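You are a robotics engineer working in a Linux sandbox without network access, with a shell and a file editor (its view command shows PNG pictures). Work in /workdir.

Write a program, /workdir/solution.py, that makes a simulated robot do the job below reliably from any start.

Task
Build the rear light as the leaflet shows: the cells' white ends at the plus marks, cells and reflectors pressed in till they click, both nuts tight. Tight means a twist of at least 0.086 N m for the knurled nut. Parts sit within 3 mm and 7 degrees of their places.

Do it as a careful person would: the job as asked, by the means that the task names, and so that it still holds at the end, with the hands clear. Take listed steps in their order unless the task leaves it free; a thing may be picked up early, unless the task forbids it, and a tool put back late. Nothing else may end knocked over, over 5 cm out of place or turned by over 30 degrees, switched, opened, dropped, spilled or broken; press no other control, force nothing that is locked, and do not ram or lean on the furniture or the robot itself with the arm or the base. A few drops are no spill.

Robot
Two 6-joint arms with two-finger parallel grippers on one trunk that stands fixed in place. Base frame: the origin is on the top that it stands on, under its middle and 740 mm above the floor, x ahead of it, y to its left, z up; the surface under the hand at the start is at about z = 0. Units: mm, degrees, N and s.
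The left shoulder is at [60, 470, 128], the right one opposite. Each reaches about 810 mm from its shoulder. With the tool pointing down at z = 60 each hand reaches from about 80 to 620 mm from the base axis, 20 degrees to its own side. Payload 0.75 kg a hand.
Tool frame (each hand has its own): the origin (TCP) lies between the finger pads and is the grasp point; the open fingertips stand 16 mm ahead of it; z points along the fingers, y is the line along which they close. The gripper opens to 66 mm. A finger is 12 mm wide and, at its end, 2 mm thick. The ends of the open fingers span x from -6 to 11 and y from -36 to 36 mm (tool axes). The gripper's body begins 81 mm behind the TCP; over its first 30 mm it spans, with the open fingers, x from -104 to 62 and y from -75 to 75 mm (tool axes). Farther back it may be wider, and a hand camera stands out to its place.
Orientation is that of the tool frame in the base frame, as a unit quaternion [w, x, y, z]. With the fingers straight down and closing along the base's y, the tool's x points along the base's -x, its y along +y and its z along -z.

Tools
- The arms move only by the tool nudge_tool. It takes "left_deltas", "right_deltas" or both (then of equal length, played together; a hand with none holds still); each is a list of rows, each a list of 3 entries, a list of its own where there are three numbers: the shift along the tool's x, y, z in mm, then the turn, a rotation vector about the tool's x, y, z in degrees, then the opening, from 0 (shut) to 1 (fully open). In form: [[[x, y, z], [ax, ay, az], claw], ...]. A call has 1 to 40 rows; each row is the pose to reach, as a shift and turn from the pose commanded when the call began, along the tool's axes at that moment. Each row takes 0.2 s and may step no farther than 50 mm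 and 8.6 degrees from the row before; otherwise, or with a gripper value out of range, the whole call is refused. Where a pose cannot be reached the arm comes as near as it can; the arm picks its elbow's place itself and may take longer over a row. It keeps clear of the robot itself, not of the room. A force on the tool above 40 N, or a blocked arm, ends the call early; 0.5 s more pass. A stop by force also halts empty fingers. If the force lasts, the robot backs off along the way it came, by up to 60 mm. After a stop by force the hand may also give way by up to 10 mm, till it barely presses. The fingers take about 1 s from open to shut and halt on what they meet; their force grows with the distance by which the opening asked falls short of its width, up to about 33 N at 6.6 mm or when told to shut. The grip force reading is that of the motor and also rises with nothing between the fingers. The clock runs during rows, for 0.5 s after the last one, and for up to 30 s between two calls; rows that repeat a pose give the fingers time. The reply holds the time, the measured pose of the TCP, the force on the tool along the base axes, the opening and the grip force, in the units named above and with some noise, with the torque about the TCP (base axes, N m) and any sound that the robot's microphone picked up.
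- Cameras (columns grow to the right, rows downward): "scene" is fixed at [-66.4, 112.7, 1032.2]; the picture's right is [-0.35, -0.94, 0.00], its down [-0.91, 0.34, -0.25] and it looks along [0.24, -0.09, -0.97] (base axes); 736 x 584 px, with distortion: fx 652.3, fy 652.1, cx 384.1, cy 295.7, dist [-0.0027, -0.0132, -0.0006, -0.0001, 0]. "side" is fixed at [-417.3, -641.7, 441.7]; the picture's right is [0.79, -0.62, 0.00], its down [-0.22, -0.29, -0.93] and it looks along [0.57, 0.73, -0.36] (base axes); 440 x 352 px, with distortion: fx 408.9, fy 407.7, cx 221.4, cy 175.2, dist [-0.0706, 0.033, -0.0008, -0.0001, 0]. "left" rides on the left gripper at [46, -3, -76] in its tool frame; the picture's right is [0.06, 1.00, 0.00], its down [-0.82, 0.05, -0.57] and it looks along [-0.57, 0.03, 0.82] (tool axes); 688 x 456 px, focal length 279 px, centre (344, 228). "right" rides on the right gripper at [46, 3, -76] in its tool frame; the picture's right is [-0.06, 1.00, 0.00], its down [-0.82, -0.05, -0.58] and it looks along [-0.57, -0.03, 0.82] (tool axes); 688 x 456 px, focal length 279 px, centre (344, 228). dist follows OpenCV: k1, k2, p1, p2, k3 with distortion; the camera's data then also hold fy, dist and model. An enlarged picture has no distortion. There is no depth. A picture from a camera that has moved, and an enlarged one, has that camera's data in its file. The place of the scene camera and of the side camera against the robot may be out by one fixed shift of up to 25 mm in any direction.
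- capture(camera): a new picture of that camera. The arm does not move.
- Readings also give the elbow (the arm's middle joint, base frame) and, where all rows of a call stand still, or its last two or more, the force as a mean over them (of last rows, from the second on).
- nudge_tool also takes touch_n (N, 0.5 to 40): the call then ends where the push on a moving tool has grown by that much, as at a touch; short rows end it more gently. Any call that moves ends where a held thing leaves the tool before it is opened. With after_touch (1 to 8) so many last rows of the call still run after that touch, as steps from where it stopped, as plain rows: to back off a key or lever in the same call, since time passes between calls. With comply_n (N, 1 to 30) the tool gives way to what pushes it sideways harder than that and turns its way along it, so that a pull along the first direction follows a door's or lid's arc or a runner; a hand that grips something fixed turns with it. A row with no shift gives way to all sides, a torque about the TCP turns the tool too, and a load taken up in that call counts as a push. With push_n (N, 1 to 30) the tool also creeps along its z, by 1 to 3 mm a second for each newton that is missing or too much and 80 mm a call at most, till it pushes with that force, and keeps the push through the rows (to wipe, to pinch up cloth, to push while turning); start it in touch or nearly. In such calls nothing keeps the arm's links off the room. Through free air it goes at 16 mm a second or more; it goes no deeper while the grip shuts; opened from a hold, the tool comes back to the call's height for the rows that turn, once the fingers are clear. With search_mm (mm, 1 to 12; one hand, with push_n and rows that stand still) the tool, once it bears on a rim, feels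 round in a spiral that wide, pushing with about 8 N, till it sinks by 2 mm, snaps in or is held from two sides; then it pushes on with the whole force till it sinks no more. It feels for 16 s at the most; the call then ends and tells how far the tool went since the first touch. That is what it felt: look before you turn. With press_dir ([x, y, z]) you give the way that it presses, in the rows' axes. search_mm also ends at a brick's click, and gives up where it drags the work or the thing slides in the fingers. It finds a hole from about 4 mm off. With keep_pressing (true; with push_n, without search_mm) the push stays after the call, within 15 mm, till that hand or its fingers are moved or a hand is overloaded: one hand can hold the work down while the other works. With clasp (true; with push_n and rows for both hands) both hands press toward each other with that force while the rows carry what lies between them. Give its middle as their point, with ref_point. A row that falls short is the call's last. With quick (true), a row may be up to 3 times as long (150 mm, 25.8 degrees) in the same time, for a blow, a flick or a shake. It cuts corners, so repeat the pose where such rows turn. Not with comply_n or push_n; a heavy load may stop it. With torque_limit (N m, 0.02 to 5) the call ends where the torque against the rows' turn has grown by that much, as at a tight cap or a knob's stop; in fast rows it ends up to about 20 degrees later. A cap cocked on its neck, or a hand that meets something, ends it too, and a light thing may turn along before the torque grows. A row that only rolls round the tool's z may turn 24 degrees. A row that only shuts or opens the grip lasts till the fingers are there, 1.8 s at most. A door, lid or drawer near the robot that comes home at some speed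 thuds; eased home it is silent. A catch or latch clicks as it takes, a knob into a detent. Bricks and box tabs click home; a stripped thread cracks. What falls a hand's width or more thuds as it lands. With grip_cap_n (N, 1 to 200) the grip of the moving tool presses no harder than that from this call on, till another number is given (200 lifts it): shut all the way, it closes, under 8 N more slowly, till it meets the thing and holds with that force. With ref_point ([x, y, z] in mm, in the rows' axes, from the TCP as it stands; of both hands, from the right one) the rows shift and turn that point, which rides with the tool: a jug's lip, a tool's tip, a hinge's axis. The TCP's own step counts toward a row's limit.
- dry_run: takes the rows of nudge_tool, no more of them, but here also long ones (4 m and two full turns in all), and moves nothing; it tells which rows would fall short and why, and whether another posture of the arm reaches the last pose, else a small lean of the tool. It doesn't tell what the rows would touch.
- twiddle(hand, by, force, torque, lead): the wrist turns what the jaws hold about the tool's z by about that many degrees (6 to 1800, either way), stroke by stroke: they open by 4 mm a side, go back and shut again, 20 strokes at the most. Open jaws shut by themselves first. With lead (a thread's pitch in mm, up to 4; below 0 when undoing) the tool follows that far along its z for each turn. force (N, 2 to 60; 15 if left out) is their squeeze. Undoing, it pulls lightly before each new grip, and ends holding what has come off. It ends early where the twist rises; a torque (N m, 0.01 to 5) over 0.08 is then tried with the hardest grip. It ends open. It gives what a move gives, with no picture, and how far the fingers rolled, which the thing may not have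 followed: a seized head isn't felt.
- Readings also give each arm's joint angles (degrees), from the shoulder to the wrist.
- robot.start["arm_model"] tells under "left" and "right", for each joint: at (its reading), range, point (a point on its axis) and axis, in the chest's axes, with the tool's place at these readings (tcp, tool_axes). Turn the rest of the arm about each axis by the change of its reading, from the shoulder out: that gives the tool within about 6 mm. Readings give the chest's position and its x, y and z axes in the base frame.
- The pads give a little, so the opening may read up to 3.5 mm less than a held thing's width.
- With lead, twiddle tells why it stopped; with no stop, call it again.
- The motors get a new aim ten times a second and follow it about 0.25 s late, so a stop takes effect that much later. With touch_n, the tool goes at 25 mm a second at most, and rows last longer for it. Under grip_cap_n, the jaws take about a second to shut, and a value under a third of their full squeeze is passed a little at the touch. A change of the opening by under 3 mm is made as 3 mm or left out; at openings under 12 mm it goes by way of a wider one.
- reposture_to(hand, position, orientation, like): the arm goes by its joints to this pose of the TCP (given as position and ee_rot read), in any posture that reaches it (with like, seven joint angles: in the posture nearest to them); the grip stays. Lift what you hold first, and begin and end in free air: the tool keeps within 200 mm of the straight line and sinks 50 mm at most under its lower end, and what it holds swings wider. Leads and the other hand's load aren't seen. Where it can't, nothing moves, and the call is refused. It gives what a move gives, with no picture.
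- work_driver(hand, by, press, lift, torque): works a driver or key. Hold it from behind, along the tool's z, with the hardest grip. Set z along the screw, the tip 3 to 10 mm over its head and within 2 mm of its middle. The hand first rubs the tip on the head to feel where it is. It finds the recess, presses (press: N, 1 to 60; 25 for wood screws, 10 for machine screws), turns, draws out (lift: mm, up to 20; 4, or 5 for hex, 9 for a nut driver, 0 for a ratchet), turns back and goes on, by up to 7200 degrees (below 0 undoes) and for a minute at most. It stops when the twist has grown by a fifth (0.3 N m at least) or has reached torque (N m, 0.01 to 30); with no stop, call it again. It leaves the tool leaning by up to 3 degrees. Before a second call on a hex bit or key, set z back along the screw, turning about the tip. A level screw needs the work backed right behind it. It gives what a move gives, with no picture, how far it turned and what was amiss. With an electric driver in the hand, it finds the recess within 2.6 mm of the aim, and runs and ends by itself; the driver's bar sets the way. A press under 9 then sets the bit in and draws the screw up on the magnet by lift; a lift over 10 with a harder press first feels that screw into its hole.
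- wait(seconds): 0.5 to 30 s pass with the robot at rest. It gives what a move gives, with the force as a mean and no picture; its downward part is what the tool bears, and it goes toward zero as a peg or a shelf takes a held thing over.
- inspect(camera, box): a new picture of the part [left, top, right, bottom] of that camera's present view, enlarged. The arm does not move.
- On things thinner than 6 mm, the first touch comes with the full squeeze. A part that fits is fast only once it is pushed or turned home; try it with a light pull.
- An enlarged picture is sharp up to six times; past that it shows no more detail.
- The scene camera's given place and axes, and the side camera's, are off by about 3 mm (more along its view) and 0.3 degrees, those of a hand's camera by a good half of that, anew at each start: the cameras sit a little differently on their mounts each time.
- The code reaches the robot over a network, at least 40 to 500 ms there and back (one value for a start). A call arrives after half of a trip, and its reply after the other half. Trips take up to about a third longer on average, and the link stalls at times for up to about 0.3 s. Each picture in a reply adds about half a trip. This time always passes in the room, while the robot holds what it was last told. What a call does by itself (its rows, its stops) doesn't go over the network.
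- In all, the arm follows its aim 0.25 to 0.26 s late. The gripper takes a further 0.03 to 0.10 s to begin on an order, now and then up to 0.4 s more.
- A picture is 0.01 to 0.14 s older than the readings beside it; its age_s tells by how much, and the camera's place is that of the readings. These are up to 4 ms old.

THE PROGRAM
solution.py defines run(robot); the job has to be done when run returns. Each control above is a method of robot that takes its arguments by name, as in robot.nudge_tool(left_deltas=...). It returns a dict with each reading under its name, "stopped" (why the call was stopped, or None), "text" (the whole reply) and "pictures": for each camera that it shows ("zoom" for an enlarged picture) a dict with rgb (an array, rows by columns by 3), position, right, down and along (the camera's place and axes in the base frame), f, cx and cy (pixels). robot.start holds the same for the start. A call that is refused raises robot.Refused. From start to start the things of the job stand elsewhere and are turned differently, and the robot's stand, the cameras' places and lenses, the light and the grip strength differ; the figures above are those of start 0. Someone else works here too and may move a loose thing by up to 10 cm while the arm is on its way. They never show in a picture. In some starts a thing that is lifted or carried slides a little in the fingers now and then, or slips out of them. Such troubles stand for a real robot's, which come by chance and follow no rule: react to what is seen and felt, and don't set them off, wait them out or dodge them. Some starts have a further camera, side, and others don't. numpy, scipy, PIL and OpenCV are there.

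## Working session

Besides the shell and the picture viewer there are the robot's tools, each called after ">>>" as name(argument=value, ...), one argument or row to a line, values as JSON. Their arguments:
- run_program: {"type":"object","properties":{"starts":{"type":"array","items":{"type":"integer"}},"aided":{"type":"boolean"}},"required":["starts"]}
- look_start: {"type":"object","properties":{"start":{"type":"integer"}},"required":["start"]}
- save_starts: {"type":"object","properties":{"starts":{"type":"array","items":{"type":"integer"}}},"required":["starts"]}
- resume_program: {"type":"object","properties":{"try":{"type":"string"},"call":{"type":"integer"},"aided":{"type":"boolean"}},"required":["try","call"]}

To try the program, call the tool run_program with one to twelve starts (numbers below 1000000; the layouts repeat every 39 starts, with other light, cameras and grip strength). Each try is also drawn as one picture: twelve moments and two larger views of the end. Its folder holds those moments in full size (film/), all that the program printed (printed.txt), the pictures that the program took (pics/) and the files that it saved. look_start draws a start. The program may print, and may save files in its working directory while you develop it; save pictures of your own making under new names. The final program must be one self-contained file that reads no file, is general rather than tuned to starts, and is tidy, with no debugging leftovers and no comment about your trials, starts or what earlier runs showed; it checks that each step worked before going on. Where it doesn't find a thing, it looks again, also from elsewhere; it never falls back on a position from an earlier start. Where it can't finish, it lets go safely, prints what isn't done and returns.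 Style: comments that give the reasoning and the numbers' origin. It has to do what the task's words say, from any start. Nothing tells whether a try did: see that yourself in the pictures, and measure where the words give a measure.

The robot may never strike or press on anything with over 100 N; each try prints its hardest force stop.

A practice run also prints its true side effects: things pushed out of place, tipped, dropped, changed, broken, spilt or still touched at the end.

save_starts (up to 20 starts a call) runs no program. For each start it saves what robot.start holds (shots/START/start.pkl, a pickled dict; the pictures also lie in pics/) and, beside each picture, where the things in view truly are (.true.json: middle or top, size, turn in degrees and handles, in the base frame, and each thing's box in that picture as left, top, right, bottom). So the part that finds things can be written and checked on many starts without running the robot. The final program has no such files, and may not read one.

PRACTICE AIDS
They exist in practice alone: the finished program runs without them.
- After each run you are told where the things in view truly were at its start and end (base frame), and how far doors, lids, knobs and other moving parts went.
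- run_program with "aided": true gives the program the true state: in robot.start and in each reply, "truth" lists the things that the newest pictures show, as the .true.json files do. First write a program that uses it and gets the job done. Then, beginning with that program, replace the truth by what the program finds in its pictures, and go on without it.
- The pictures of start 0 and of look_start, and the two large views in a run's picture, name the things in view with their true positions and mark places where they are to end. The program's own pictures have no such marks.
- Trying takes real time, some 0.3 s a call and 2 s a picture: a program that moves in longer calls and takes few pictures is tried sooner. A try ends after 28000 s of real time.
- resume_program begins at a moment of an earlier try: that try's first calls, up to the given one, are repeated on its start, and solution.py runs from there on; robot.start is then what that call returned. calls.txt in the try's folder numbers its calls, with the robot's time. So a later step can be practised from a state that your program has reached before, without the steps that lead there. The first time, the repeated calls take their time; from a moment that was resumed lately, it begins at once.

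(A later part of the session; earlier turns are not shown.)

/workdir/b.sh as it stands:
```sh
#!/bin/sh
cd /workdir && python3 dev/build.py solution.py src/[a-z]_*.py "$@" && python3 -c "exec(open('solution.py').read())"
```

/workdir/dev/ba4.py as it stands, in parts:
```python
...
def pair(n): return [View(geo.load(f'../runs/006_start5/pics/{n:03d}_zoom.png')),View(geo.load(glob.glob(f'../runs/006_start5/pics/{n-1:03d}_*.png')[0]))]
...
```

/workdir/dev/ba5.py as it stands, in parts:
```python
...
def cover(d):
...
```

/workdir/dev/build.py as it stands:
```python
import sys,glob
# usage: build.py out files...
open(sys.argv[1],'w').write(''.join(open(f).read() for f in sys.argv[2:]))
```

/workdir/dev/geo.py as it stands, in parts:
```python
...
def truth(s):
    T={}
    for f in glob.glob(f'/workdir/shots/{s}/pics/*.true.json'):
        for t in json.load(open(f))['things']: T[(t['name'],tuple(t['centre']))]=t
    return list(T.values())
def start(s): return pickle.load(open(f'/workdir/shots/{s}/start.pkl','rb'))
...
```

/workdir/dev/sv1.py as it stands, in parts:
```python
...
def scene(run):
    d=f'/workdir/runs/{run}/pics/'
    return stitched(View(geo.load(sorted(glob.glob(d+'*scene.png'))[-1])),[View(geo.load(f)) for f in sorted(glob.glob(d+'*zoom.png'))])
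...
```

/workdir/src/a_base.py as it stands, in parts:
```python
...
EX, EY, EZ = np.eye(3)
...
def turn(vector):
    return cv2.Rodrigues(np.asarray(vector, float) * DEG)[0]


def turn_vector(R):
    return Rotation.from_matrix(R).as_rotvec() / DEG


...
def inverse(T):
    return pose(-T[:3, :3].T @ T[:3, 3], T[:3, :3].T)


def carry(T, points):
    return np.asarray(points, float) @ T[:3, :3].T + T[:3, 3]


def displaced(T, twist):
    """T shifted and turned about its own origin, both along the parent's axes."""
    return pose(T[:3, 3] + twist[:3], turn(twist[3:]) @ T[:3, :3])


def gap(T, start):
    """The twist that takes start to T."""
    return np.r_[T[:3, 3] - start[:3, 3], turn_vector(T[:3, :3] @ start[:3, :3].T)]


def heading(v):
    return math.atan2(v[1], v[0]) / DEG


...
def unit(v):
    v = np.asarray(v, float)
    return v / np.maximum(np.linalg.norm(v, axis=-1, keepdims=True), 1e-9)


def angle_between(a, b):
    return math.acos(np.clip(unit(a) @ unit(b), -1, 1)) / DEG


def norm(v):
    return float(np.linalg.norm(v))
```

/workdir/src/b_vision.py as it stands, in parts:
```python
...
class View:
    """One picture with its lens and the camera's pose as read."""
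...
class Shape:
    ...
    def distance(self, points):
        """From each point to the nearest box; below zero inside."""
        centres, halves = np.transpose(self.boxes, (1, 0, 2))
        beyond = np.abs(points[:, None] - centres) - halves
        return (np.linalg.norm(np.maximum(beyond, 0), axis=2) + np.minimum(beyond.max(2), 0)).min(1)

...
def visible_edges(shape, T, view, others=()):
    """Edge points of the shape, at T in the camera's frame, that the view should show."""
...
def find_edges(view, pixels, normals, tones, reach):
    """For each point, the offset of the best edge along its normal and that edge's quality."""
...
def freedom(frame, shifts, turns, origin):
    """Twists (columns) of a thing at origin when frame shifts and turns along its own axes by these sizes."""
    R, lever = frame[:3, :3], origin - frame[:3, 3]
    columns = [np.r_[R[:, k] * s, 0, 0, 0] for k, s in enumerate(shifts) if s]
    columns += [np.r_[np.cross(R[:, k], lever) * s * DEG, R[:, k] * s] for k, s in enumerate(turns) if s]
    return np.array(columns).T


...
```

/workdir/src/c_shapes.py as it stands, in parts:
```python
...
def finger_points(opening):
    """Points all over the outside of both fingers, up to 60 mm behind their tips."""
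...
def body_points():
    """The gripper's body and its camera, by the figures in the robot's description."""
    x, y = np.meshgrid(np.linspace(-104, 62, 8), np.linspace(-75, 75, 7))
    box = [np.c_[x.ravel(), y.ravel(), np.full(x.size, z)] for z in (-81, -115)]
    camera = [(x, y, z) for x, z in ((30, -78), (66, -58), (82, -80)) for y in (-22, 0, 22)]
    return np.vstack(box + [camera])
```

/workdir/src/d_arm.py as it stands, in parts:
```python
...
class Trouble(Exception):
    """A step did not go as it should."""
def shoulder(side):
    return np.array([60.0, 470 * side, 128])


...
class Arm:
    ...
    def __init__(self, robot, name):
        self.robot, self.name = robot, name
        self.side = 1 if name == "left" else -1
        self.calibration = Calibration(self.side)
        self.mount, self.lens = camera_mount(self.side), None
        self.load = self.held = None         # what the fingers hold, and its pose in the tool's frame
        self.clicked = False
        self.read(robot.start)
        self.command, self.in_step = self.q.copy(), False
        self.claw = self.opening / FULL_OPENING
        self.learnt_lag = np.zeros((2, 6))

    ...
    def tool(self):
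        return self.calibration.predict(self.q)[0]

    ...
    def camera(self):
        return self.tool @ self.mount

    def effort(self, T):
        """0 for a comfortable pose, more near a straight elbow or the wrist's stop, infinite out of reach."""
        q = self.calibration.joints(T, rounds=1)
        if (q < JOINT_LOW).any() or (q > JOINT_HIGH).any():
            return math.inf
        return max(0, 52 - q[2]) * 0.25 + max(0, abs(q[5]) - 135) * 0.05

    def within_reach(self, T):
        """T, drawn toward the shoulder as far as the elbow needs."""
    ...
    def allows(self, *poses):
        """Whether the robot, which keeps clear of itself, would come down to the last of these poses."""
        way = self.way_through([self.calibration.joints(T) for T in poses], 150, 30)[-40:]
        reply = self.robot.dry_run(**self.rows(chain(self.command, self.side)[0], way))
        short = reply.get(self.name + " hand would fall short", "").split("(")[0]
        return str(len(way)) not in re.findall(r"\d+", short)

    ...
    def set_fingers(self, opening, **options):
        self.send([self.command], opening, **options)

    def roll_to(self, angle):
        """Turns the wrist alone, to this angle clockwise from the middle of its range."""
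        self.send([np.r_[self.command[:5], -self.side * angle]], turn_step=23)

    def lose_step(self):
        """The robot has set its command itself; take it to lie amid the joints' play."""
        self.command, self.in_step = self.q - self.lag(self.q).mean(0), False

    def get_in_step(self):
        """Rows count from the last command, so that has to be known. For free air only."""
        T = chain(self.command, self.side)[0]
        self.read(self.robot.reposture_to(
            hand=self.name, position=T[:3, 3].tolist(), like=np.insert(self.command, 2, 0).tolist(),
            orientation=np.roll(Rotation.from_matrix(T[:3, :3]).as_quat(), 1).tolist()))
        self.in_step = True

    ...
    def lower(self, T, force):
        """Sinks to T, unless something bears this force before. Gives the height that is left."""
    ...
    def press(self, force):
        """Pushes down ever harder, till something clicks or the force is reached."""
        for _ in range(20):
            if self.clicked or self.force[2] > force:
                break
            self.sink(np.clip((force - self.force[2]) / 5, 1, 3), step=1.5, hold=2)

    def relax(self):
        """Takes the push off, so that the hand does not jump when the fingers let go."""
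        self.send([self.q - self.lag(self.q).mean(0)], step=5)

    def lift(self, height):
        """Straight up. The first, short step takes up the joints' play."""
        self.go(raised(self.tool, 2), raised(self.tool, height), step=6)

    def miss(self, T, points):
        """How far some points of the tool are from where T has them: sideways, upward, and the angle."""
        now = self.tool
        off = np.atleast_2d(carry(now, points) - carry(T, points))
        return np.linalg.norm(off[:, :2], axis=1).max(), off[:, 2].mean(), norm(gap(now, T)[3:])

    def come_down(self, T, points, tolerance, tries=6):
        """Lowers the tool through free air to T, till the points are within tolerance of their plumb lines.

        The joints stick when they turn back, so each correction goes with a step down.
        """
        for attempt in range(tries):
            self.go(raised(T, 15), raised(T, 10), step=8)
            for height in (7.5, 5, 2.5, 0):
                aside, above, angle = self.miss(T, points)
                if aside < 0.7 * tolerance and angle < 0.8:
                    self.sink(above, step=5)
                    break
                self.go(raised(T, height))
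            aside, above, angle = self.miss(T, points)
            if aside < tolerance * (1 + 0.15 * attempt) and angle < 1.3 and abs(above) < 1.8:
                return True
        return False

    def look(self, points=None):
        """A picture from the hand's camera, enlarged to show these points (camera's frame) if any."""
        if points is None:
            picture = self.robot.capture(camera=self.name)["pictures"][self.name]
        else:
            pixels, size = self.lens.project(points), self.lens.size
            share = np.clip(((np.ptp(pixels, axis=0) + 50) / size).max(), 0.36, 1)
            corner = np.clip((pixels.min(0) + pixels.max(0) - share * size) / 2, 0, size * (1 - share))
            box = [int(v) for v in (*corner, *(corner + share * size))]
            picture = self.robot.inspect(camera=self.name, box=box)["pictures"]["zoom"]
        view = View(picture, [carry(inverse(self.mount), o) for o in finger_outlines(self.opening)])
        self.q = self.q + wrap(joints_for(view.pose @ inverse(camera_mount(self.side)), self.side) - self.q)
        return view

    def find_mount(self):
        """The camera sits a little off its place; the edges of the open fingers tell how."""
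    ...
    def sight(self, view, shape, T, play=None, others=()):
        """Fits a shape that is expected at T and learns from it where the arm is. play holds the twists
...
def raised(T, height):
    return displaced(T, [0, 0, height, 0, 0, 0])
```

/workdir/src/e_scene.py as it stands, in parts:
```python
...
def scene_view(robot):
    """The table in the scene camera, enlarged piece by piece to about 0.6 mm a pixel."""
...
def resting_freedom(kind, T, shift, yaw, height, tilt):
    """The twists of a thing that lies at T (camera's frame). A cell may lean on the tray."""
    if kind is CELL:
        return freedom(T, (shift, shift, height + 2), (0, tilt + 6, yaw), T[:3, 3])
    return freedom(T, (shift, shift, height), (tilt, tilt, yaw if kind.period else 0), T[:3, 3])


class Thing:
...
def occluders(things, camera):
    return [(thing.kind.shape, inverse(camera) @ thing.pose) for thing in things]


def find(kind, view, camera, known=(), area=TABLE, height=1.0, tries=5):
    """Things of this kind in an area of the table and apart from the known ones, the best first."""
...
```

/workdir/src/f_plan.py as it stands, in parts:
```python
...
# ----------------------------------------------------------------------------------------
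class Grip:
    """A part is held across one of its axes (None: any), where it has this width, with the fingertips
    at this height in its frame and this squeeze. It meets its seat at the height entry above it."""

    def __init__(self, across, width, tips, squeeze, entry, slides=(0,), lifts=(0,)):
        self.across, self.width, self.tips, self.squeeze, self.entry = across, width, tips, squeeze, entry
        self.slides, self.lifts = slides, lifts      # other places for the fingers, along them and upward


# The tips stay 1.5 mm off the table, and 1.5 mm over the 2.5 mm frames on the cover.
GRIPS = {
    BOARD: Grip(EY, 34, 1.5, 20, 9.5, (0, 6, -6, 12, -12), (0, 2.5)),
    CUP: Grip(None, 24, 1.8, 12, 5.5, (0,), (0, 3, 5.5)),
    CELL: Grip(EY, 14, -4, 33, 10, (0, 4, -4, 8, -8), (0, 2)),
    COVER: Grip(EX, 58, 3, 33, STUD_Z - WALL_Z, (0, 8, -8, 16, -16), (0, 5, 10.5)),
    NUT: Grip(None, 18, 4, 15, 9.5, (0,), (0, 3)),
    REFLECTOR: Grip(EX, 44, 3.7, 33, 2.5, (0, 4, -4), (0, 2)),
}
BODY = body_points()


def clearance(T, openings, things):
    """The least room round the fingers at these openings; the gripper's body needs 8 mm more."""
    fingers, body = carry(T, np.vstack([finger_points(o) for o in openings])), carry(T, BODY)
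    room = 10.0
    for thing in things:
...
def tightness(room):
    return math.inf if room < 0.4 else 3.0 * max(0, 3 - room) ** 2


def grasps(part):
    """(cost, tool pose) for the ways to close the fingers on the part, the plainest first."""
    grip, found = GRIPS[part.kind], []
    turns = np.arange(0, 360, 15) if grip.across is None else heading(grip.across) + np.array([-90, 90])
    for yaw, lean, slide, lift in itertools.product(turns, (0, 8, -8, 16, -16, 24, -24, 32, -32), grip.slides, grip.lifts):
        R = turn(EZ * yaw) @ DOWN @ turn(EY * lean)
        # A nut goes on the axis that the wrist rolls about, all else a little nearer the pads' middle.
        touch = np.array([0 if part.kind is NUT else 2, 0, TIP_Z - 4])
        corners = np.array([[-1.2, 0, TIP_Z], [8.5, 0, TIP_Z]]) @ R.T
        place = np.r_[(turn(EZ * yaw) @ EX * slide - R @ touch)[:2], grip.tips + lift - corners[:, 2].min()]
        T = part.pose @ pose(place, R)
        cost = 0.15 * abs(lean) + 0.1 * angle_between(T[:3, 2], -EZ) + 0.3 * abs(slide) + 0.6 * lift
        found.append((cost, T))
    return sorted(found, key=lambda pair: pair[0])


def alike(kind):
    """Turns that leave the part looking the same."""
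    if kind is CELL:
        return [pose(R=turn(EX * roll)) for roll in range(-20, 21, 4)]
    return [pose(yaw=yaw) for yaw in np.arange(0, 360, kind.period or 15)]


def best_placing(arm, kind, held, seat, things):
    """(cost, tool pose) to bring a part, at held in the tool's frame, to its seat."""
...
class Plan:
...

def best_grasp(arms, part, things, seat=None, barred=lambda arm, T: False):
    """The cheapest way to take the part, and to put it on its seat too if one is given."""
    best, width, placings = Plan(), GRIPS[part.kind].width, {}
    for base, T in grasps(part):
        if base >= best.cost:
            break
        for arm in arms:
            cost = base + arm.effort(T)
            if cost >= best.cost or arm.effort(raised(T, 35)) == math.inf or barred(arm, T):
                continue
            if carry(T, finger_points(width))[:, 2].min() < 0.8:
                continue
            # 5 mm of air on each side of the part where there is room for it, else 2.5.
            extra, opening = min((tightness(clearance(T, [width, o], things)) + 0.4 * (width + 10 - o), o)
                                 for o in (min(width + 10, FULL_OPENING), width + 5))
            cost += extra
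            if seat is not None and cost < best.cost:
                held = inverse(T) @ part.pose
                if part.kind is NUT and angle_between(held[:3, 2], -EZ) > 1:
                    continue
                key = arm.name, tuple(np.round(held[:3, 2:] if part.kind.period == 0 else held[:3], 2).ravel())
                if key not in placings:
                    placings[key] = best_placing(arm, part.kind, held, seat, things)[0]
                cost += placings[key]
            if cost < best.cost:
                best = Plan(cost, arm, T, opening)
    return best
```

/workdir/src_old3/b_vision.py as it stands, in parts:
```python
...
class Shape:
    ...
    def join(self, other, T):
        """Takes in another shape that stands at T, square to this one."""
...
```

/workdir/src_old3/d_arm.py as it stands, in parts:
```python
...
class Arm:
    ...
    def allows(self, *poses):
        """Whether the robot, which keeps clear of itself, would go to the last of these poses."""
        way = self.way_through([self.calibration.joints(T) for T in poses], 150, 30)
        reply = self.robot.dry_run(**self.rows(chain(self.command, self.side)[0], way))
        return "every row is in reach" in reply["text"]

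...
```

```bash
cd /workdir && python3 - <<'E'
f = 'src/f_plan.py'
s = open(f).read()
a = s.index('class Grip:'); b = s.index('BODY = ')
s = s[:a] + '''class Grip:
    """How a sort of part is handled.

    across, width: the axis that the fingers close along (None: any) and the part's width there.
    tips, squeeze: the fingertips' height in the part's frame, and their force.
    slides, lifts: other places for the fingers, to the side and upward.
    entry: the height over its seat at which the part meets pegs, studs or rims.
    stop: the most that it stays over its seat once it has passed them and is set down lightly.
    """

    def __init__(self, across, width, tips, squeeze, slides, lifts, entry, stop):
        self.across, self.width, self.tips, self.squeeze = across, width, tips, squeeze
        self.slides, self.lifts, self.entry, self.stop = slides, lifts, entry, stop


# The tips stay 1.5 mm off the table and 2 mm over the frames on the cover.
GRIPS = {
    BOARD: Grip(EY, 34, 1.5, 20, (0, 6, -6, 12, -12), (0, 2.5), PEG_Z - FLOOR_Z, 3),
    CUP: Grip(None, 24, 1.8, 12, (0,), (0, 3, 5.5), 5.5, 2.5),
    CELL: Grip(EY, 14, -4, 33, (0, 4, -4, 8, -8), (0, 2), 10.5, 6.5),
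    COVER: Grip(EX, 58, 3, 33, (0, 8, -8, 16, -16), (0, 5, 10.5), STUD_Z - WALL_Z, 3),
    NUT: Grip(None, 18, 3, 15, (0,), (0, 3), STUD_Z - WALL_Z - COVER_TOP, 7),
    REFLECTOR: Grip(EX, 44, 4.2, 33, (0, 4, -4), (0, 1.5), FRAME_TOP - COVER_TOP, 3.5),
}
''' + s[b:]
s = s.replace('''        # A nut goes on the axis that the wrist rolls about, all else a little nearer the pads' middle.
        touch = np.array([0 if part.kind is NUT else 2, 0, TIP_Z - 4])
''', '').replace("- R @ touch)", "- R @ PADS)").replace("BODY = body_points()\n", "BODY = body_points()\nPADS = np.array([2, 0, TIP_Z - 4])           # where the fingers bear on a part\n")
a = s.index('def best_grasp(')
s = s[:a] + '''def best_grasp(arms, part, things, seat=None, allowed=lambda arm, T: True):
    """The cheapest way to take the part, and to put it on its seat too if one is given."""
    best, width, placings = Plan(), GRIPS[part.kind].width, {}
    for base, T in grasps(part):
        if base >= best.cost:
            break
        for arm in arms:
            cost = base + arm.effort(T)
            if cost >= best.cost or arm.effort(raised(T, 35)) == math.inf:
                continue
            if carry(T, finger_points(width))[:, 2].min() < 0.8:
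                continue
            # 5 mm of air on each side of the part where there is room for it, else 2.5.
            extra, opening = min((tightness(clearance(T, [width, o], things)) + 0.4 * (width + 10 - o), o)
                                 for o in (min(width + 10, FULL_OPENING), width + 5))
            cost += extra
            if seat is not None and cost < best.cost:
                held = inverse(T) @ part.pose
                key = arm.name, tuple(np.round(held[:3, 2:] if part.kind.period == 0 else held[:3], 2).ravel())
                if key not in placings:
                    placings[key] = best_placing(arm, part.kind, held, seat, things)[0]
                cost += placings[key]
            if cost < best.cost and allowed(arm, T):
                best = Plan(cost, arm, T, opening)
    return best
'''
open(f, 'w').write(s)
E
cat > src/g_job.py <<'E'


# ----------------------------------------------------------------------------------------
# The workplace. The world's frame is the scene camera's, set down so that the holder stands at z = 0.
# ----------------------------------------------------------------------------------------
PARTS = (COVER, BOARD, REFLECTOR, CELL, NUT, CUP)        # the large ones first: they hide look-alikes
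FOUND = 0.6                                              # the least quality of a true match


def hand_pose(x, y, z, yaw=0.0):
    return pose((x, y, z), turn(EZ * yaw) @ DOWN)


def at_height(T, z):
    return raised(T, z - T[2, 3])


def settled(kind, T):
    """A measured pose without the tilt and height that a thing on the table cannot have."""
    if kind is CELL:
        across = unit(np.cross(EZ, T[:3, 0]))
        T = pose(T[:3, 3], np.c_[T[:3, 0], across, np.cross(T[:3, 0], across)])
    if T[2, 3] > kind.rest + (1.5 if kind is CELL else 4):
        return T
    return pose((*T[:2, 3], kind.rest), yaw=heading(T[:3, 0]))


class Workplace:
    """Knows what stands where, and moves the hands among it."""

    def __init__(self, robot):
        self.robot = robot
        self.arms = [Arm(robot, "left"), Arm(robot, "right")]
        self.busy = None                     # the arm that is over the table
        self.holder = self.scene_camera = None
        self.fixed, self.fitted, self.loose = [Thing(ROBOT, pose())], [], []
        self.surveyed, self.missed = False, []

    @property
    def things(self):
        return self.fixed + self.fitted + self.loose

    def apart_from(self, part):
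        return [thing for thing in self.things if thing is not part]

    # ---- Moving about -------------------------------------------------------------------

    def in_lane(self, T):
        """T, moved along x to where the hand can turn clear of mast, arm's foot and leaflet."""
        T = T.copy()
        T[0, 3] = max(T[0, 3], 170 + 0.6 * np.clip(abs(T[1, 3]) - 300, 0, 150))
        for thing in self.fixed:
            while thing.kind is LEAFLET and thing.distance(T[None, :3, 3] + 81 * EZ)[0] < 135:
                T[0, 3] -= 5
        return T

    def allowed(self, arm, T):
        """Near itself the robot has the last word. It is asked with 6 mm to spare toward the mast."""
        if self.fixed[0].distance(T[None, :3, 3])[0] > 140:
            return True
        nearer = displaced(T, np.r_[-6 * unit(T[:2, 3]), 0, 0, 0, 0])
        return arm.allows(self.in_lane(at_height(T, 200)), raised(T, 60), nearer)

    def travel(self, arm, T, opening=None):
        """Up as far as the things under the way need, across, and down to T."""
        if not arm.in_step:
            arm.get_in_step()
        way = [arm.tool, T]
        if norm(gap(*way)[:2]) > 40 or norm(gap(*way)[3:]) > 20:
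            way[1:1] = [self.in_lane(P) for P in way]
        line = np.vstack([np.linspace(a[:3, 3], b[:3, 3], 40) for a, b in zip(way, way[1:])]) * [1, 1, 0]
        width, under = 60, TIP_Z
        if arm.load:
            points = carry(arm.held, arm.load.kind.shape.points[:, :3])
            width = max(width, arm.load.kind.size + 20)
            under = max(under, *(-(points @ P[2, :3]).min() for P in way))
        top = max([thing.kind.top + thing.pose[2, 3] for thing in self.things
                   if thing.kind not in (ROBOT, LEAFLET) and thing.distance(line).min() < width], default=0)
        cruise = max(top, 22) + under + 12   # 22 mm is the tallest part, wherever it may have got to
        if way[0][2, 3] < cruise - 5:
            arm.go(arm.within_reach(at_height(way[0], cruise)), step=15)
        level = [arm.within_reach(at_height(P, max(cruise, min(way[0][2, 3], T[2, 3])))) for P in way[1:]]
        arm.go(*level, opening=opening)
        if abs(level[-1][2, 3] - T[2, 3]) > 1:
            arm.go(T, step=15)

    def park(self, arm):
        """To the arm's own side, out of the other's way and of the scene camera's view."""
        if not arm.in_step:
            arm.get_in_step()
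        arm.go(arm.within_reach(at_height(arm.tool, max(arm.tool[2, 3], 130))))
        arm.go(arm.within_reach(self.in_lane(arm.tool)), hand_pose(300, 420 * arm.side, 250),
               hand_pose(306, 642 * arm.side, 250), opening=FULL_OPENING)

    def use(self, arm):
        """Only one arm at a time is over the table."""
        if self.busy not in (None, arm):
            self.park(self.busy)
        self.busy = arm
        if arm and len(arm.calibration.sightings) < 3:
            self.calibrate(arm)

    def upright_over(self, point):
        """The better arm to stand straight over a point, and its tool's pose there with the wrist unturned."""
        poses = {arm: hand_pose(*point, heading(point - shoulder(arm.side))) for arm in self.arms}
        arm = min(self.arms, key=lambda arm: arm.effort(poses[arm]) + arm.effort(raised(poses[arm], 30))
                  + 4 * (arm is not self.busy))
        self.use(arm)
        return arm, poses[arm]

    # ---- Looking ------------------------------------------------------------------------

    def survey(self):
        """Finds the holder, the leaflet, the tray and the loose parts in the scene camera."""
        self.use(None)
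        view = scene_view(self.robot)
        if self.holder is None:
            found = find(HOLDER, view, view.pose, area=np.array([[60, -200], [440, 200]]), height=15, tries=2)
            if not found or found[0].quality < FOUND:
                raise Trouble("the holder is not to be seen")
            T = found[0].pose
            self.holder = Thing(HOLDER, pose((*T[:2, 3], 0), yaw=heading(T[:3, 0])))
            self.scene_camera = raised(view.pose, -T[2, 3])
        self.fixed[1:], self.loose = [self.holder], []
        for kind in (LEAFLET, *PARTS, TRAY):
            wanted = kind.count - sum(thing.kind is kind for thing in self.fitted)
            found = find(kind, view, self.scene_camera, self.things) if wanted else []
            # What a hand has twice failed to see where this camera shows it is only a look-alike.
            found = [thing for thing in found if thing.quality > FOUND and
                     sum(norm(gap(thing.pose, T)[:2]) < 8 for T in self.missed) < 2]
            for thing in found[:wanted]:
                thing.pose = settled(kind, thing.pose)
                (self.loose if kind in PARTS else self.fixed).append(thing)
        self.surveyed = True

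    def sweep(self, kind):
        """Looks for a part with the hands' cameras, first round the mast, which hides it from the scene camera."""
        for (x, yaw), y in itertools.product(((190, 180), (240, 0), (400, 0)), (40, 220, 400, -40, -220, -400)):
            arm = self.arms[y < 0]
            self.use(arm)
            self.travel(arm, arm.within_reach(self.in_lane(hand_pose(x, y, 170, yaw))), FULL_OPENING)
            middle = carry(arm.camera, [0, -60, 250])[:2]
            found = find(kind, arm.look(), arm.camera, self.things, np.array([middle - 120, middle + 120]))
            if found and found[0].quality > FOUND:
                self.loose.append(Thing(kind, settled(kind, found[0].pose)))
                return
        raise Trouble(f"no {kind.name} is to be seen")

    def in_the_way(self, arm, part):
        """What may hide a part from the hand's camera."""
        load = [(arm.load.kind.shape, inverse(arm.mount) @ arm.held)] if arm.load else []
        return occluders(self.apart_from(part), arm.camera) + load

    def sight_holder(self, arm):
        return arm.sight(arm.look(), HOLDER.shape, self.holder.pose, others=self.in_the_way(arm, self.holder))

    def calibrate(self, arm):
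        """Looks at the holder with the wrist turned four ways: that tells the joints' errors apart."""
        x, y = self.holder.pose[:2, 3]
        for z, yaw, side in ((170, 0, 20), (115, 70, 0), (110, -90, 30), (120, -180, 0), (105, 0, -25)):
            self.travel(arm, arm.within_reach(hand_pose(x, y + side * arm.side, z, yaw * arm.side)), FULL_OPENING)
            if not arm.calibration.sightings:
                arm.find_mount()
            self.sight_holder(arm)
        if len(arm.calibration.sightings) < 3:
            raise Trouble(f"the {arm.name} hand's camera does not make out the holder")

    def measure(self, arm, part):
        """A wide and a close look at a loose part under the hand."""
        kind = part.kind
        for close in (False, True):
            seen = inverse(arm.camera) @ part.pose
            view = arm.look(carry(seen, kind.shape.points[:, :3]) if close else None)
            play = resting_freedom(kind, seen, 3, 3, 0.7, 0.5)
            fit = arm.sight(view, kind.near if close else kind.shape, part.pose, play, self.in_the_way(arm, part))
            if fit.share < 0.5 or fit.count < 25:
                self.missed.append(part.pose)
                self.surveyed = False
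                raise Trouble(f"the {kind.name} is not where it was seen")
            part.pose = settled(kind, arm.camera @ fit.pose)

    def check_hand(self, arm):
        """Measures where the part sits in the fingers; it may have slid or swung between them."""
        kind = arm.load.kind
        seen = inverse(arm.mount) @ arm.held
        view = arm.look(carry(seen, kind.shape.points[:, :3]))
        pads = inverse(arm.mount) @ pose(PADS)
        for doubt in (1, 3):
            fit = search(kind.near, seen, [view], doubt * freedom(pads, (1.5, 0.4, 1.5), (1, 4, 1), seen[:3, 3]))
            if fit.share > 0.5 and fit.count > 20:
                arm.held = arm.mount @ fit.pose
                return
        raise Trouble(f"the {kind.name} is not to be made out between the fingers")

    def check_place(self, arm, part):
        """Measures a part on the holder, from over it. False if it is not there."""
        kind = part.kind
        seen = inverse(arm.camera) @ part.pose
        view = arm.look(carry(seen, kind.shape.points[:, :3]))
        free = freedom(seen, (1.5, 1.5, 2), (3 * (kind is not CELL), 3, 3 * (kind.period > 0)), seen[:3, 3])
        for doubt in (1, 3):
            fit = search(kind.near, seen, [view], doubt * free, self.in_the_way(arm, part))
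            if fit.share > 0.55 and fit.count > 25:
                part.pose = arm.camera @ fit.pose
                return True
        return False
E
cat > src/h_job.py <<'E'


# ----------------------------------------------------------------------------------------
# The job, in the leaflet's order: each part, what carries it, and its places on that.
# ----------------------------------------------------------------------------------------
STEPS = (
    (BOARD, HOLDER, [(0, 0, FLOOR_Z)]),
    (CUP, BOARD, [(0, 0, BOARD_TOP)]),
    (CELL, HOLDER, [(0.2, CELL_Y, 39), (0.2, -CELL_Y, 39)]),
    (COVER, HOLDER, [(0, 0, WALL_Z)]),
    (NUT, HOLDER, [(0, STUD_Y, WALL_Z + COVER_TOP), (0, -STUD_Y, WALL_Z + COVER_TOP)]),
    (REFLECTOR, COVER, [(0, FRAME_Y, COVER_TOP), (0, -FRAME_Y, COVER_TOP)]),
)
TOUCH = 9          # N; the joints' friction alone reads up to 5 N while the hand sinks
FIRM = 33          # N; a push fit takes up to 25 N, and the robot stops by itself at 40
PITCH = 0.8        # mm; the studs are M5
TWIST = 0.12       # N m; 0.086 is asked for, and the rest is for the noise of the reading


class Seat:
    def __init__(self, kind, base, place):
        self.kind, self.base, self.place = kind, base, pose(place)
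        self.part, self.clicked, self.done = None, False, False

    @property
    def pose(self):
        return self.base.pose @ self.place

    def offset(self):
        """How far the part is from its place: sideways, upward and the angle."""
        twins = [self.pose @ twin for twin in alike(self.kind)]
        axis = 0 if self.kind is CELL else 2
        off = min((gap(self.part.pose, T) for T in twins), key=lambda off: norm(off[3:]))
        tilt = angle_between(self.part.pose[:3, axis], self.pose[:3, axis])
        return norm(off[:2]), off[2], tilt if self.kind in (CELL, CUP, NUT) else norm(off[3:])


class Job(Workplace):
    def __init__(self, robot):
        super().__init__(robot)
        self.seats = {}

    # ---- Taking and putting -------------------------------------------------------------

    def take(self, part, seat):
        """Picks the part up, in a way that suits the seat's pose if one is given."""
        grip, others = GRIPS[part.kind], self.apart_from(part)
        plan = best_grasp(self.arms, part, others, seat, self.allowed)
        arm = plan.arm
        if arm:
            self.use(arm)
            self.travel(arm, arm.within_reach(plan.grasp @ pose(-60 * EZ)), FULL_OPENING)
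            self.measure(arm, part)
            plan = best_grasp([arm], part, others, seat, self.allowed)
        if not plan.arm:
            raise Trouble(f"there is no way to take the {part.kind.name}")
        above = part.kind.top + part.pose[2, 3] + 4 - carry(plan.grasp, finger_points(plan.opening))[:, 2].min()
        self.travel(arm, raised(plan.grasp, above + 15), plan.opening)
        arm.come_down(raised(plan.grasp, above), PADS, 1.0)
        self.surveyed, surveyed = False, self.surveyed
        if arm.lower(plan.grasp, 2 * TOUCH) > 2.5:
            raise Trouble(f"the fingers met something beside the {part.kind.name}")
        arm.set_fingers(0, grip_cap_n=grip.squeeze)
        if not self.fits_fingers(arm, part.kind):
            raise Trouble(f"the fingers did not shut on the {part.kind.name}")
        arm.load, arm.held = part, inverse(arm.tool) @ part.pose
        arm.held[1, 3] = 0                   # the fingers have brought it to their middle
        self.loose.remove(part)
        arm.lift(25)
        self.check_hand(arm)
        self.surveyed = surveyed
        return arm

    @staticmethod
    def fits_fingers(arm, kind):
        """The pads give by up to 3.5 mm."""
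        return -4 < arm.opening - GRIPS[kind].width < 2

    def let_go(self, arm):
        part, arm.load = arm.load, None
        part.pose = arm.tool @ arm.held
        arm.relax()
        arm.set_fingers(GRIPS[part.kind].width + 5)
        arm.lift(25)
        return part

    def set_aside(self, arm, seat):
        """Puts the held part down on a free spot from where an arm can take it to the seat's pose."""
        kind, options = arm.load.kind, []
        spots = [np.array([x, y, kind.rest]) for x in range(170, 400, 30) for y in range(-270, 271, 30)]
        spots = [spot for spot in spots if min(thing.distance(spot[None])[0] for thing in self.things) > kind.size + 30]
        spots.sort(key=lambda spot: max(norm(spot - shoulder(side)) for side in (1, -1)))
        for spot, yaw in itertools.product(spots[:24:3], (0, 90, 180, 270)[:max(1, kind.period // 90)]):
            there = Thing(kind, pose(spot, yaw=yaw))
            cost, T = best_placing(arm, kind, arm.held, there.pose, self.things)
            if cost < math.inf:
                options.append((cost + best_grasp(self.arms, there, self.things, seat).cost, T))
        if not options:
            raise Trouble(f"there is no room to put the {kind.name} down")
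        T = min(options, key=lambda pair: pair[0])[1]
        self.travel(arm, raised(T, 25))
        arm.go(raised(T, 8), step=8)
        arm.lower(raised(T, -1.5), TOUCH)
        part = self.let_go(arm)
        part.pose = settled(kind, at_height(part.pose, kind.rest))
        self.loose.append(part)

    def fetch(self, seats):
        """Gets a part for one of these seats into a hand that reaches that seat. Gives the arm and the seat."""
        kind, arm = seats[0].kind, self.busy
        for _ in range(3):
            if arm and arm.load:
                seat = min(seats, key=lambda seat: best_placing(arm, kind, arm.held, seat.pose, self.things)[0])
                if best_placing(arm, kind, arm.held, seat.pose, self.things)[1] is not None:
                    return arm, seat
                self.set_aside(arm, seat.pose)
            if not self.surveyed:
                self.survey()
            if not any(part.kind is kind for part in self.loose):
                self.sweep(kind)
            pairs = [(best_grasp(self.arms, part, self.apart_from(part), seat.pose, self.allowed).cost, part, seat)
                     for part in self.loose if part.kind is kind for seat in seats]
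            cost, part, seat = min(pairs, key=lambda pair: pair[0])
            arm = self.take(part, seat.pose if cost < math.inf else None)
        raise Trouble(f"no arm brings the {kind.name} to its place")

    def aim(self, arm, seat):
        """The tool's pose that has the held part on its seat."""
        T = best_placing(arm, seat.kind, arm.held, seat.pose, self.things)[1]
        if T is None:
            raise Trouble(f"the {seat.kind.name} sits badly in the fingers")
        return T

    def hover(self, arm, seat):
        """Brings the held part to 2 mm over where it meets its seat, true to half a millimetre."""
        kind, height = seat.kind, GRIPS[seat.kind].entry + 2
        self.travel(arm, raised(self.aim(arm, seat), height + 15))
        self.check_hand(arm)
        self.sight_holder(arm)
        ends = np.array([[0, 0, 0]] if kind.period == 0 else [[20, 0, 0], [-20, 0, 0]])
        ends = np.array([[0, STUD_Y, 0], [0, -STUD_Y, 0]]) if kind is COVER else ends
        for _ in range(3):
            arm.come_down(raised(self.aim(arm, seat), height), carry(arm.held, ends), 0.5)
            self.check_hand(arm)
            if kind is REFLECTOR:
                self.check_cover(arm, seat.base)
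            T = self.aim(arm, seat)
            if arm.miss(T, carry(arm.held, ends))[0] < 0.9:
                break
        return T

    def check_cover(self, arm, cover):
        """The cover has play on the studs, and its frames leave the reflectors none."""
        seen = inverse(arm.camera) @ cover.pose
        play = freedom(seen, (0.5, 0.5, 0.1), (0.05, 0.05, 0.4), seen[:3, 3])
        fit = arm.sight(arm.look(carry(seen, COVER.shape.points[:, :3])), COVER.shape, cover.pose, play,
                        self.in_the_way(arm, cover))
        if fit.share > 0.5 and fit.count > 40:
            cover.pose = arm.camera @ fit.pose

    def put_in(self, arm, seat):
        kind = seat.kind
        T = self.hover(arm, seat)
        arm.clicked = False
        if arm.lower(raised(T, -1.5), TOUCH) - 1.5 > GRIPS[kind].stop:
            raise Trouble(f"the {kind.name} does not go in")
        if kind in (CELL, REFLECTOR):
            arm.press(FIRM)
        seat.clicked = arm.clicked
        seat.part = arm.load
        self.fitted.append(seat.part)
        self.let_go(arm)

    # ---- Making it fast -----------------------------------------------------------------

    def inspect_seat(self, seat):
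        """Looks at a part that has been put in. One that lies beside its place counts as loose again."""
        part, arm = seat.part, self.busy
        if arm is None or norm(gap(arm.tool, part.pose)[:2]) > 45:
            arm, T = self.upright_over(np.r_[part.pose[:2, 3], STUD_Z + 30])
        else:
            T = at_height(arm.tool, max(STUD_Z, part.pose[2, 3] + part.kind.top) + 30)
        self.travel(arm, arm.within_reach(T), FULL_OPENING)
        self.sight_holder(arm)
        seen = self.check_place(arm, part)
        aside, above, angle = seat.offset()
        if not seen or aside > 2.5 or above > GRIPS[seat.kind].stop or angle > 6.5:
            self.fitted.remove(part)
            self.loose.append(part)
            seat.part = None
            raise Trouble(f"the {seat.kind.name} does not lie in its place")
        return above

    def press_home(self, seat):
        """Presses on the part's middle with the shut fingertips."""
        top = seat.part.pose[:3, 3] + seat.kind.top * EZ
        arm, T = self.upright_over(top + TIP_Z * EZ)
        T = T @ pose(-3.6 * EX)              # the middle of the tips
        self.travel(arm, raised(T, 25), 0)
        arm.come_down(raised(T, 4), TIP_Z * EZ, 1.0)
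        arm.clicked = False
        arm.lower(raised(T, -6), TOUCH)
        arm.press(FIRM)
        seat.clicked = arm.clicked
        arm.relax()
        arm.lift(25)

    def straddle(self, seat, above):
        """Open fingers round a nut on its stud, the tips 4 mm over its foot and clear of the frames."""
        arm, T = self.upright_over(seat.pose[:3, 3] + (max(above, 1.5) + 4 + TIP_Z) * EZ)
        self.travel(arm, raised(T, 25), 28)
        arm.come_down(raised(T, 9), TIP_Z * EZ, 1.0)
        if arm.lower(T, TOUCH) > 2.5:
            raise Trouble("the fingers met the nut")
        return arm

    def tighten(self, seat, above):
        """Runs the nut down in long, light strokes to about a turn from the cover, then twists it tight."""
        strokes = min(5, int((above - 0.8) / (PITCH * 300 / 360)))
        if strokes > 0:
            arm = self.straddle(seat, above)
            for _ in range(strokes):
                arm.roll_to(-150)
                arm.set_fingers(0, grip_cap_n=12)
                if not self.fits_fingers(arm, NUT):
                    raise Trouble("the fingers did not shut on the nut")
                arm.sink(0.5)
                arm.roll_to(150)
                arm.set_fingers(28)
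            arm.lift(20)
        arm = self.straddle(seat, above - strokes * PITCH * 300 / 360)
        arm.set_fingers(26, grip_cap_n=200)
        arm.read(self.robot.twiddle(hand=arm.name, by=720, force=15, torque=TWIST, lead=PITCH))
        tight = "rose to the torque" in arm.reply["text"]
        arm.lose_step()
        arm.set_fingers(max(arm.opening, 30))
        arm.lift(25)
        return tight

    def make_fast(self, seat):
        above = self.inspect_seat(seat)
        if seat.kind is NUT:
            if not self.tighten(seat, above) or self.inspect_seat(seat) > 1.5:
                raise Trouble("the nut is not tight yet")
        elif seat.kind in (CELL, REFLECTOR) and not seat.clicked:
            self.press_home(seat)
            self.inspect_seat(seat)
            if not seat.clicked:
                raise Trouble(f"the {seat.kind.name} has not clicked")
        seat.done = True

    # ---- The whole ----------------------------------------------------------------------

    def recover(self):
        """After a trouble: the hand comes free, and keeps a part only if it truly has it."""
        arm = self.busy
        if arm is None:
            return
        arm.relax()
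        if arm.load:
            arm.set_fingers(0, hold=3)
            if not self.fits_fingers(arm, arm.load.kind):
                arm.load, self.surveyed = None, False
        if not arm.load:
            arm.set_fingers(arm.opening + 8)
        arm.lift(30)

    def step(self, seats):
        """One go at the next thing to do for these seats."""
        seat = next((seat for seat in seats if seat.part and not seat.done), None)
        if seat is None:
            arm, seat = self.fetch([seat for seat in seats if not seat.part])
            self.put_in(arm, seat)
        self.make_fast(seat)

    def build(self):
        if self.holder is None:
            for arm in self.arms:
                self.park(arm)
            self.survey()
        for kind, carrier, places in STEPS:
            base = next(thing for thing in self.things if thing.kind is carrier)
            seats = self.seats.setdefault(kind, [Seat(kind, base, place) for place in places])
            troubles = 0
            while not all(seat.done for seat in seats):
                try:
                    self.step(seats)
                except (Trouble, self.robot.Refused) as trouble:
                    print(f"{trouble}; trying again")
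                    troubles += 1
                    self.recover()
                    if troubles > 8:
                        raise


def run(robot):
    job = Job(robot)
    job.build()
    job.use(None)
E
cat > dev/dbg.py <<'E'


# ---------------- development only ----------------
import pickle, time, builtins, traceback
np.set_printoptions(linewidth=200, suppress=True, precision=2)
DBG = dict(n=0, save=True, verbose=1, calls=0, keep=False, log=[], t0=time.time())
KINDS = {k.name: k for k in (HOLDER, TRAY, LEAFLET, ROBOT, *PARTS)}
class Proxy:
    def __init__(self, robot): self._r = robot; self.start = robot.start; self.Refused = robot.Refused
    def __getattr__(self, name):
        f = getattr(self._r, name)
        def call(**kw):
            r = f(**kw); DBG["calls"] += 1
            if "truth" in r: DBG["truth"] = r["truth"]
            if name == "dry_run" and "every row" not in r["text"] and DBG["verbose"] > 1: print("   dry", r["text"][:200])
            return r
        return call
def overlay(shape, T, view, others=()):
    img = (255 * (view.rgb[:, :, ::-1] / 255.) ** .7).astype(np.uint8)
    img[view.clear == 0, 2] = np.maximum(img[view.clear == 0, 2], 60)
    places, pixels, normals, tones, _ = visible_edges(shape, T, view, others)
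    if len(places):
        o, q = find_edges(view, pixels, normals, tones, 2)
        for p, a, b in zip(pixels, o, q):
            cv2.circle(img, tuple(np.round(p * 8).astype(int)), 8, (0, 255, 0) if abs(a) < 1.2 and b > .25 else (255, 0, 255), -1, cv2.LINE_AA, 3)
    return img
_search = search
def search(shape, T, views, free, others=(), keep=4):
    fit = _search(shape, T, views, free, others, keep)
    import sys
    who = sys._getframe(1).f_code.co_name
    if who == "sight": who = sys._getframe(2).f_code.co_name
    if who != "find":
        name = next((k.name.split()[-1] for k in (HOLDER, *PARTS) if k.shape is shape or k.near is shape), "other")
        DBG["n"] += 1
        if DBG["verbose"]: print(f"   [{DBG['n']}] {who} {name} share {fit.share:.2f} n {fit.count} strain {fit.strain:.1f} moved {gap(fit.pose, T)}")
        if DBG["save"]:
            img = overlay(shape, fit.pose, views[0], others)
            cv2.putText(img, f"{DBG['n']} {who} {name} {fit.share:.2f}", (4, 30), 0, .6, (0, 255, 255), 1)
            cv2.imwrite(f"fit{DBG['n']:03d}.jpg", img)
            v = views[0]
            if DBG.get("keep"): pickle.dump(dict(n=DBG["n"], who=who, name=name, pose=fit.pose, prior=T, free=free, share=fit.share, f=v.f, centre=v.centre, cam=v.pose, png=cv2.imencode(".png", np.dstack([v.rgb, v.clear]))[1], others=[(o.boxes, w) for o, w in others], opening=DBG.get("opening"), boxes=list(shape.boxes)), open(f"fit{DBG['n']:03d}.pkl", "wb"))
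    return fit
_read = Arm.read
def read(self, reply):
    _read(self, reply); DBG["opening"] = self.opening; DBG["t"] = reply.get("time")
    extra = [l for l in reply.get("text", "").split("\n") if l and not l.startswith(("left_", "right_", "time", "chest", "left joints allow", "right joints allow"))]
    if reply is not self.robot.start and (extra or reply.get("stopped")): print("   t", reply["time"], "call", DBG["calls"], "REPLY", reply.get("stopped"), "|", " / ".join(extra)[:400])
    if hasattr(self, "command"): DBG["log"].append((DBG["calls"], self.name, self.in_step, self.command.copy(), self.q.copy(), self.force.copy(), np.array(reply[self.name + "_torque"]), self.opening))
Arm.read = read
_come = Arm.come_down
def come_down(self, T, point, tolerance, tries=6):
    n = DBG["calls"]; ok = _come(self, T, point, tolerance, tries)
    print(f"   come_down {ok} calls {DBG['calls'] - n} miss", np.array(self.miss(T, point)))
    return ok
Arm.come_down = come_down
def rel(T):
    g = inverse(DBG["job"].holder.pose) @ T
    return np.r_[g[:3, 3], turn_vector(g[:3, :3])]
_sink = Arm.sink
def sink(self, depth, **kw):
    _sink(self, depth, **kw)
    import sys
    who = sys._getframe(1).f_code.co_name
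    if who != "come_down": print(f"      {who} {depth:.1f}:", "part" if self.load else "tips", rel(self.tool @ (self.held if self.load else pose(TIP_Z * EZ, DOWN))), "F", self.force, "open", self.opening)
Arm.sink = sink
def dump(job, tag):
    things = job.things + [a.load for a in job.arms if a.load and a.load not in job.things]
    ix = lambda t: None if t is None else next(i for i, x in enumerate(things) if x is t)
    st = dict(calls=DBG["calls"], n=DBG["n"], things=[(t.kind.name, t.pose, t.quality) for t in things], fixed=list(map(ix, job.fixed)), fitted=list(map(ix, job.fitted)), loose=list(map(ix, job.loose)),
              holder=ix(job.holder), scene_camera=job.scene_camera, busy=job.busy and job.busy.name, surveyed=job.surveyed, missed=job.missed,
              seats={k.name: [(ix(s.base), s.place[:3, 3], ix(s.part), s.clicked, s.done) for s in v] for k, v in job.seats.items()},
              arms=[dict(cal=a.calibration.__dict__, load=ix(a.load), **{k: getattr(a, k) for k in ("mount", "held", "command", "in_step", "claw", "learnt_lag", "q", "opening", "force")}) for a in job.arms])
    pickle.dump(st, open(f"state{DBG['calls']:04d}.pkl", "wb"))
    pickle.dump(DBG["log"], open("log.pkl", "wb"))
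def restore(job, path):
    st = pickle.load(open(path, "rb")); DBG["calls"] = st["calls"]; DBG["n"] = st["n"]
    things = [Thing(KINDS[k], T, q) for k, T, q in st["things"]]; get = lambda i: None if i is None else things[i]
    job.fixed, job.fitted, job.loose = ([things[i] for i in st[k]] for k in ("fixed", "fitted", "loose"))
    job.holder, job.scene_camera, job.surveyed, job.missed = get(st["holder"]), st["scene_camera"], st["surveyed"], st["missed"]
    for k, v in st["seats"].items():
        job.seats[KINDS[k]] = []
        for base, place, part, clicked, done in v:
            s = Seat(KINDS[k], things[base], place); s.part, s.clicked, s.done = get(part), clicked, done; job.seats[KINDS[k]].append(s)
    for a, d in zip(job.arms, st["arms"]):
        a.calibration.__dict__.update(d.pop("cal")); a.load = get(d.pop("load")); a.__dict__.update(d)
        a.lens = View(job.robot.capture(camera=a.name)["pictures"][a.name])
        if a.name == st["busy"]: job.busy = a
def traced(cls, name, save=False, after=None):
    f = getattr(cls, name)
    def g(self, *a, **kw):
        what = " ".join(x.kind.name + (str(x.pose[:2, 3].round()) if hasattr(x, "pose") else "") if hasattr(x, "kind") else x.name for x in a if hasattr(x, "kind") or hasattr(x, "name"))
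        print(f"== {name} {what} | call {DBG['calls']} t {DBG.get('t')} real {time.time() - DBG['t0']:.0f}")
        if save and self.holder: dump(self, name)
        r = f(self, *a, **kw)
        if after: after(self, r, *a)
        return r
    setattr(cls, name, g)
traced(Job, "step", True); traced(Job, "put_in", True); traced(Job, "make_fast", True); traced(Job, "set_aside"); traced(Job, "press_home"); traced(Job, "tighten"); traced(Job, "recover"); traced(Workplace, "sweep"); traced(Workplace, "calibrate")
traced(Job, "take", after=lambda job, arm, *a: print("   held", arm.name, arm.held[:3, 3], "lean", round(angle_between(arm.tool[:3, 2], -EZ)), "open", arm.opening))
traced(Job, "inspect_seat", after=lambda job, r, seat: print("   seat", rel(seat.part.pose), "offset", np.array(seat.offset())))
traced(Workplace, "survey", after=lambda job, r: print("   ", [(t.kind.name[:8], t.pose[:3, 3].round().tolist(), round(float(t.quality), 2)) for t in job.things[1:]]))
_init = Job.__init__
def init(self, robot):
    _init(self, robot); DBG["job"] = self
    if DBG.get("resume"): restore(self, DBG["resume"])
Job.__init__ = init
_run = run
def run(robot):
    try: _run(Proxy(robot))
    finally:
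        pickle.dump(DBG["log"], open("log.pkl", "wb")); print("END calls", DBG["calls"], "real", round(time.time() - DBG["t0"]))
E
cat > dev/pl1.py <<'E'
import glob,sys,geo,pickle,time,json
for f in sorted(glob.glob('/workdir/src/[a-z]_*.py')): exec(open(f).read())
np.set_printoptions(linewidth=200,suppress=True,precision=1)
N={'diode board':BOARD,'mirror cup':CUP,'battery cell':CELL,'light cover':COVER,'knurled nut':NUT,'prism reflector':REFLECTOR}
class R: pass
for s in map(int,sys.argv[1:]):
    r=R(); r.start=geo.start(s); job=Job(r); tr=geo.truth(s)
    print(s,[t['name'] for t in tr if t['name'] not in N]); break
E
cd dev && python3 pl1.py 0; cd ..; python3 - <<'E'
import sys; sys.path.insert(0,'/workdir/dev'); import geo, json, glob
d=json.load(open(glob.glob('/workdir/shots/0/pics/*scene.true.json')[0])); print(d.keys()); print({k:v for k,v in d.items() if k!='things'}); print(d['things'][:2])
E
```

```text
0 ['rear light leaflet']
dict_keys(['time_s', 'things'])
{'time_s': 0.0}
[{'name': 'diode board', 'centre': [143.0, 176.0, 7.0], 'size': [34.0, 46.0, 14.0], 'yaw': 149.0, 'tilt': 0, 'foot_top_z': [0.0, 14.0], 'box': [284, 337, 318, 365]}, {'name': 'mirror cup', 'centre': [107.0, 268.0, 5.0], 'size': [24.0, 24.0, 10.0], 'yaw': -118.0, 'tilt': 0, 'foot_top_z': [0.0, 11.0], 'box': [243, 386, 260, 403]}]
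```

```bash
cd /workdir && cat > dev/pl1.py <<'E'
import glob,sys,geo,pickle,time,json
for f in sorted(glob.glob('/workdir/src/[a-z]_*.py')): exec(open(f).read())
np.set_printoptions(linewidth=200,suppress=True,precision=1)
N={'diode board':BOARD,'mirror cup':CUP,'battery cell':CELL,'light cover':COVER,'knurled nut':NUT,'prism reflector':REFLECTOR}
class R: pass
for s in map(int,sys.argv[1:]):
    t0=time.time(); r=R(); r.start=geo.start(s); job=Job(r); tr=geo.truth(s)
    v=View(r.start['pictures']['scene']); H=find(HOLDER,v,v.pose,area=np.array([[60,-200],[440,200]]),height=15,tries=2)[0]
    job.holder=Thing(HOLDER,pose((*H.pose[:2,3],0))); job.fixed+=[job.holder,Thing(TRAY,pose((*(H.pose[:2,3]+[59,220]),0)))]
    for t in tr:
        c=np.array(t['centre'])
        if t['name'] in N:
            k=N[t['name']]; T=pose((*c[:2],c[2] if k is CELL else 0),yaw=t['yaw']+90)
            job.loose.append(Thing(k,T))
        elif 'leaflet' in t['name']: job.fixed.append(Thing(LEAFLET,pose((c[0]-96,c[1],0),yaw=t['yaw']+90)))
    line=f"{s} H{H.pose[:2,3].round()} {H.quality:.2f} n{len(job.loose)} "
    for kind,carrier,places in STEPS:
        base=next(t for t in job.things if t.kind is carrier); seats=[Seat(kind,base,p) for p in places]
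        while seats:
            ps=[(best_grasp(job.arms,p,job.apart_from(p),q.pose),p,q) for p in job.loose if p.kind is kind for q in seats]
            if not ps: part=Thing(kind,pose()); seat=seats[0]; line+=f"| {kind.name[:3]} none "
            else:
                plan,part,seat=min(ps,key=lambda x:x[0].cost)
                if plan.arm: line+=f"| {kind.name.split()[-1][:3]} {plan.arm.name[0]} {plan.cost:.0f}/{angle_between(plan.grasp[:3,2],-EZ):.0f} "
                else: line+=f"| {kind.name.split()[-1][:3]} RELAY({best_grasp(job.arms,part,job.apart_from(part)).cost:.0f}) "
                job.loose.remove(part)
            part.pose=seat.pose; job.fitted.append(part); seats.remove(seat)
            if kind is NUT:
                P=seat.pose[:3,3]+22*EZ; line+="t%.0f "%min(a.effort(T)+a.effort(raised(T,30)) for a in job.arms for T in [hand_pose(*P,heading(P-shoulder(a.side)))])
    print(line,f"{time.time()-t0:.0f}s",flush=True)
E
(cd dev && OMP_NUM_THREADS=1 nohup python3 pl1.py $(seq 0 38) > o1.txt 2>&1 &) ; ./b.sh dev/dbg.py
```

```text
(no output)
```

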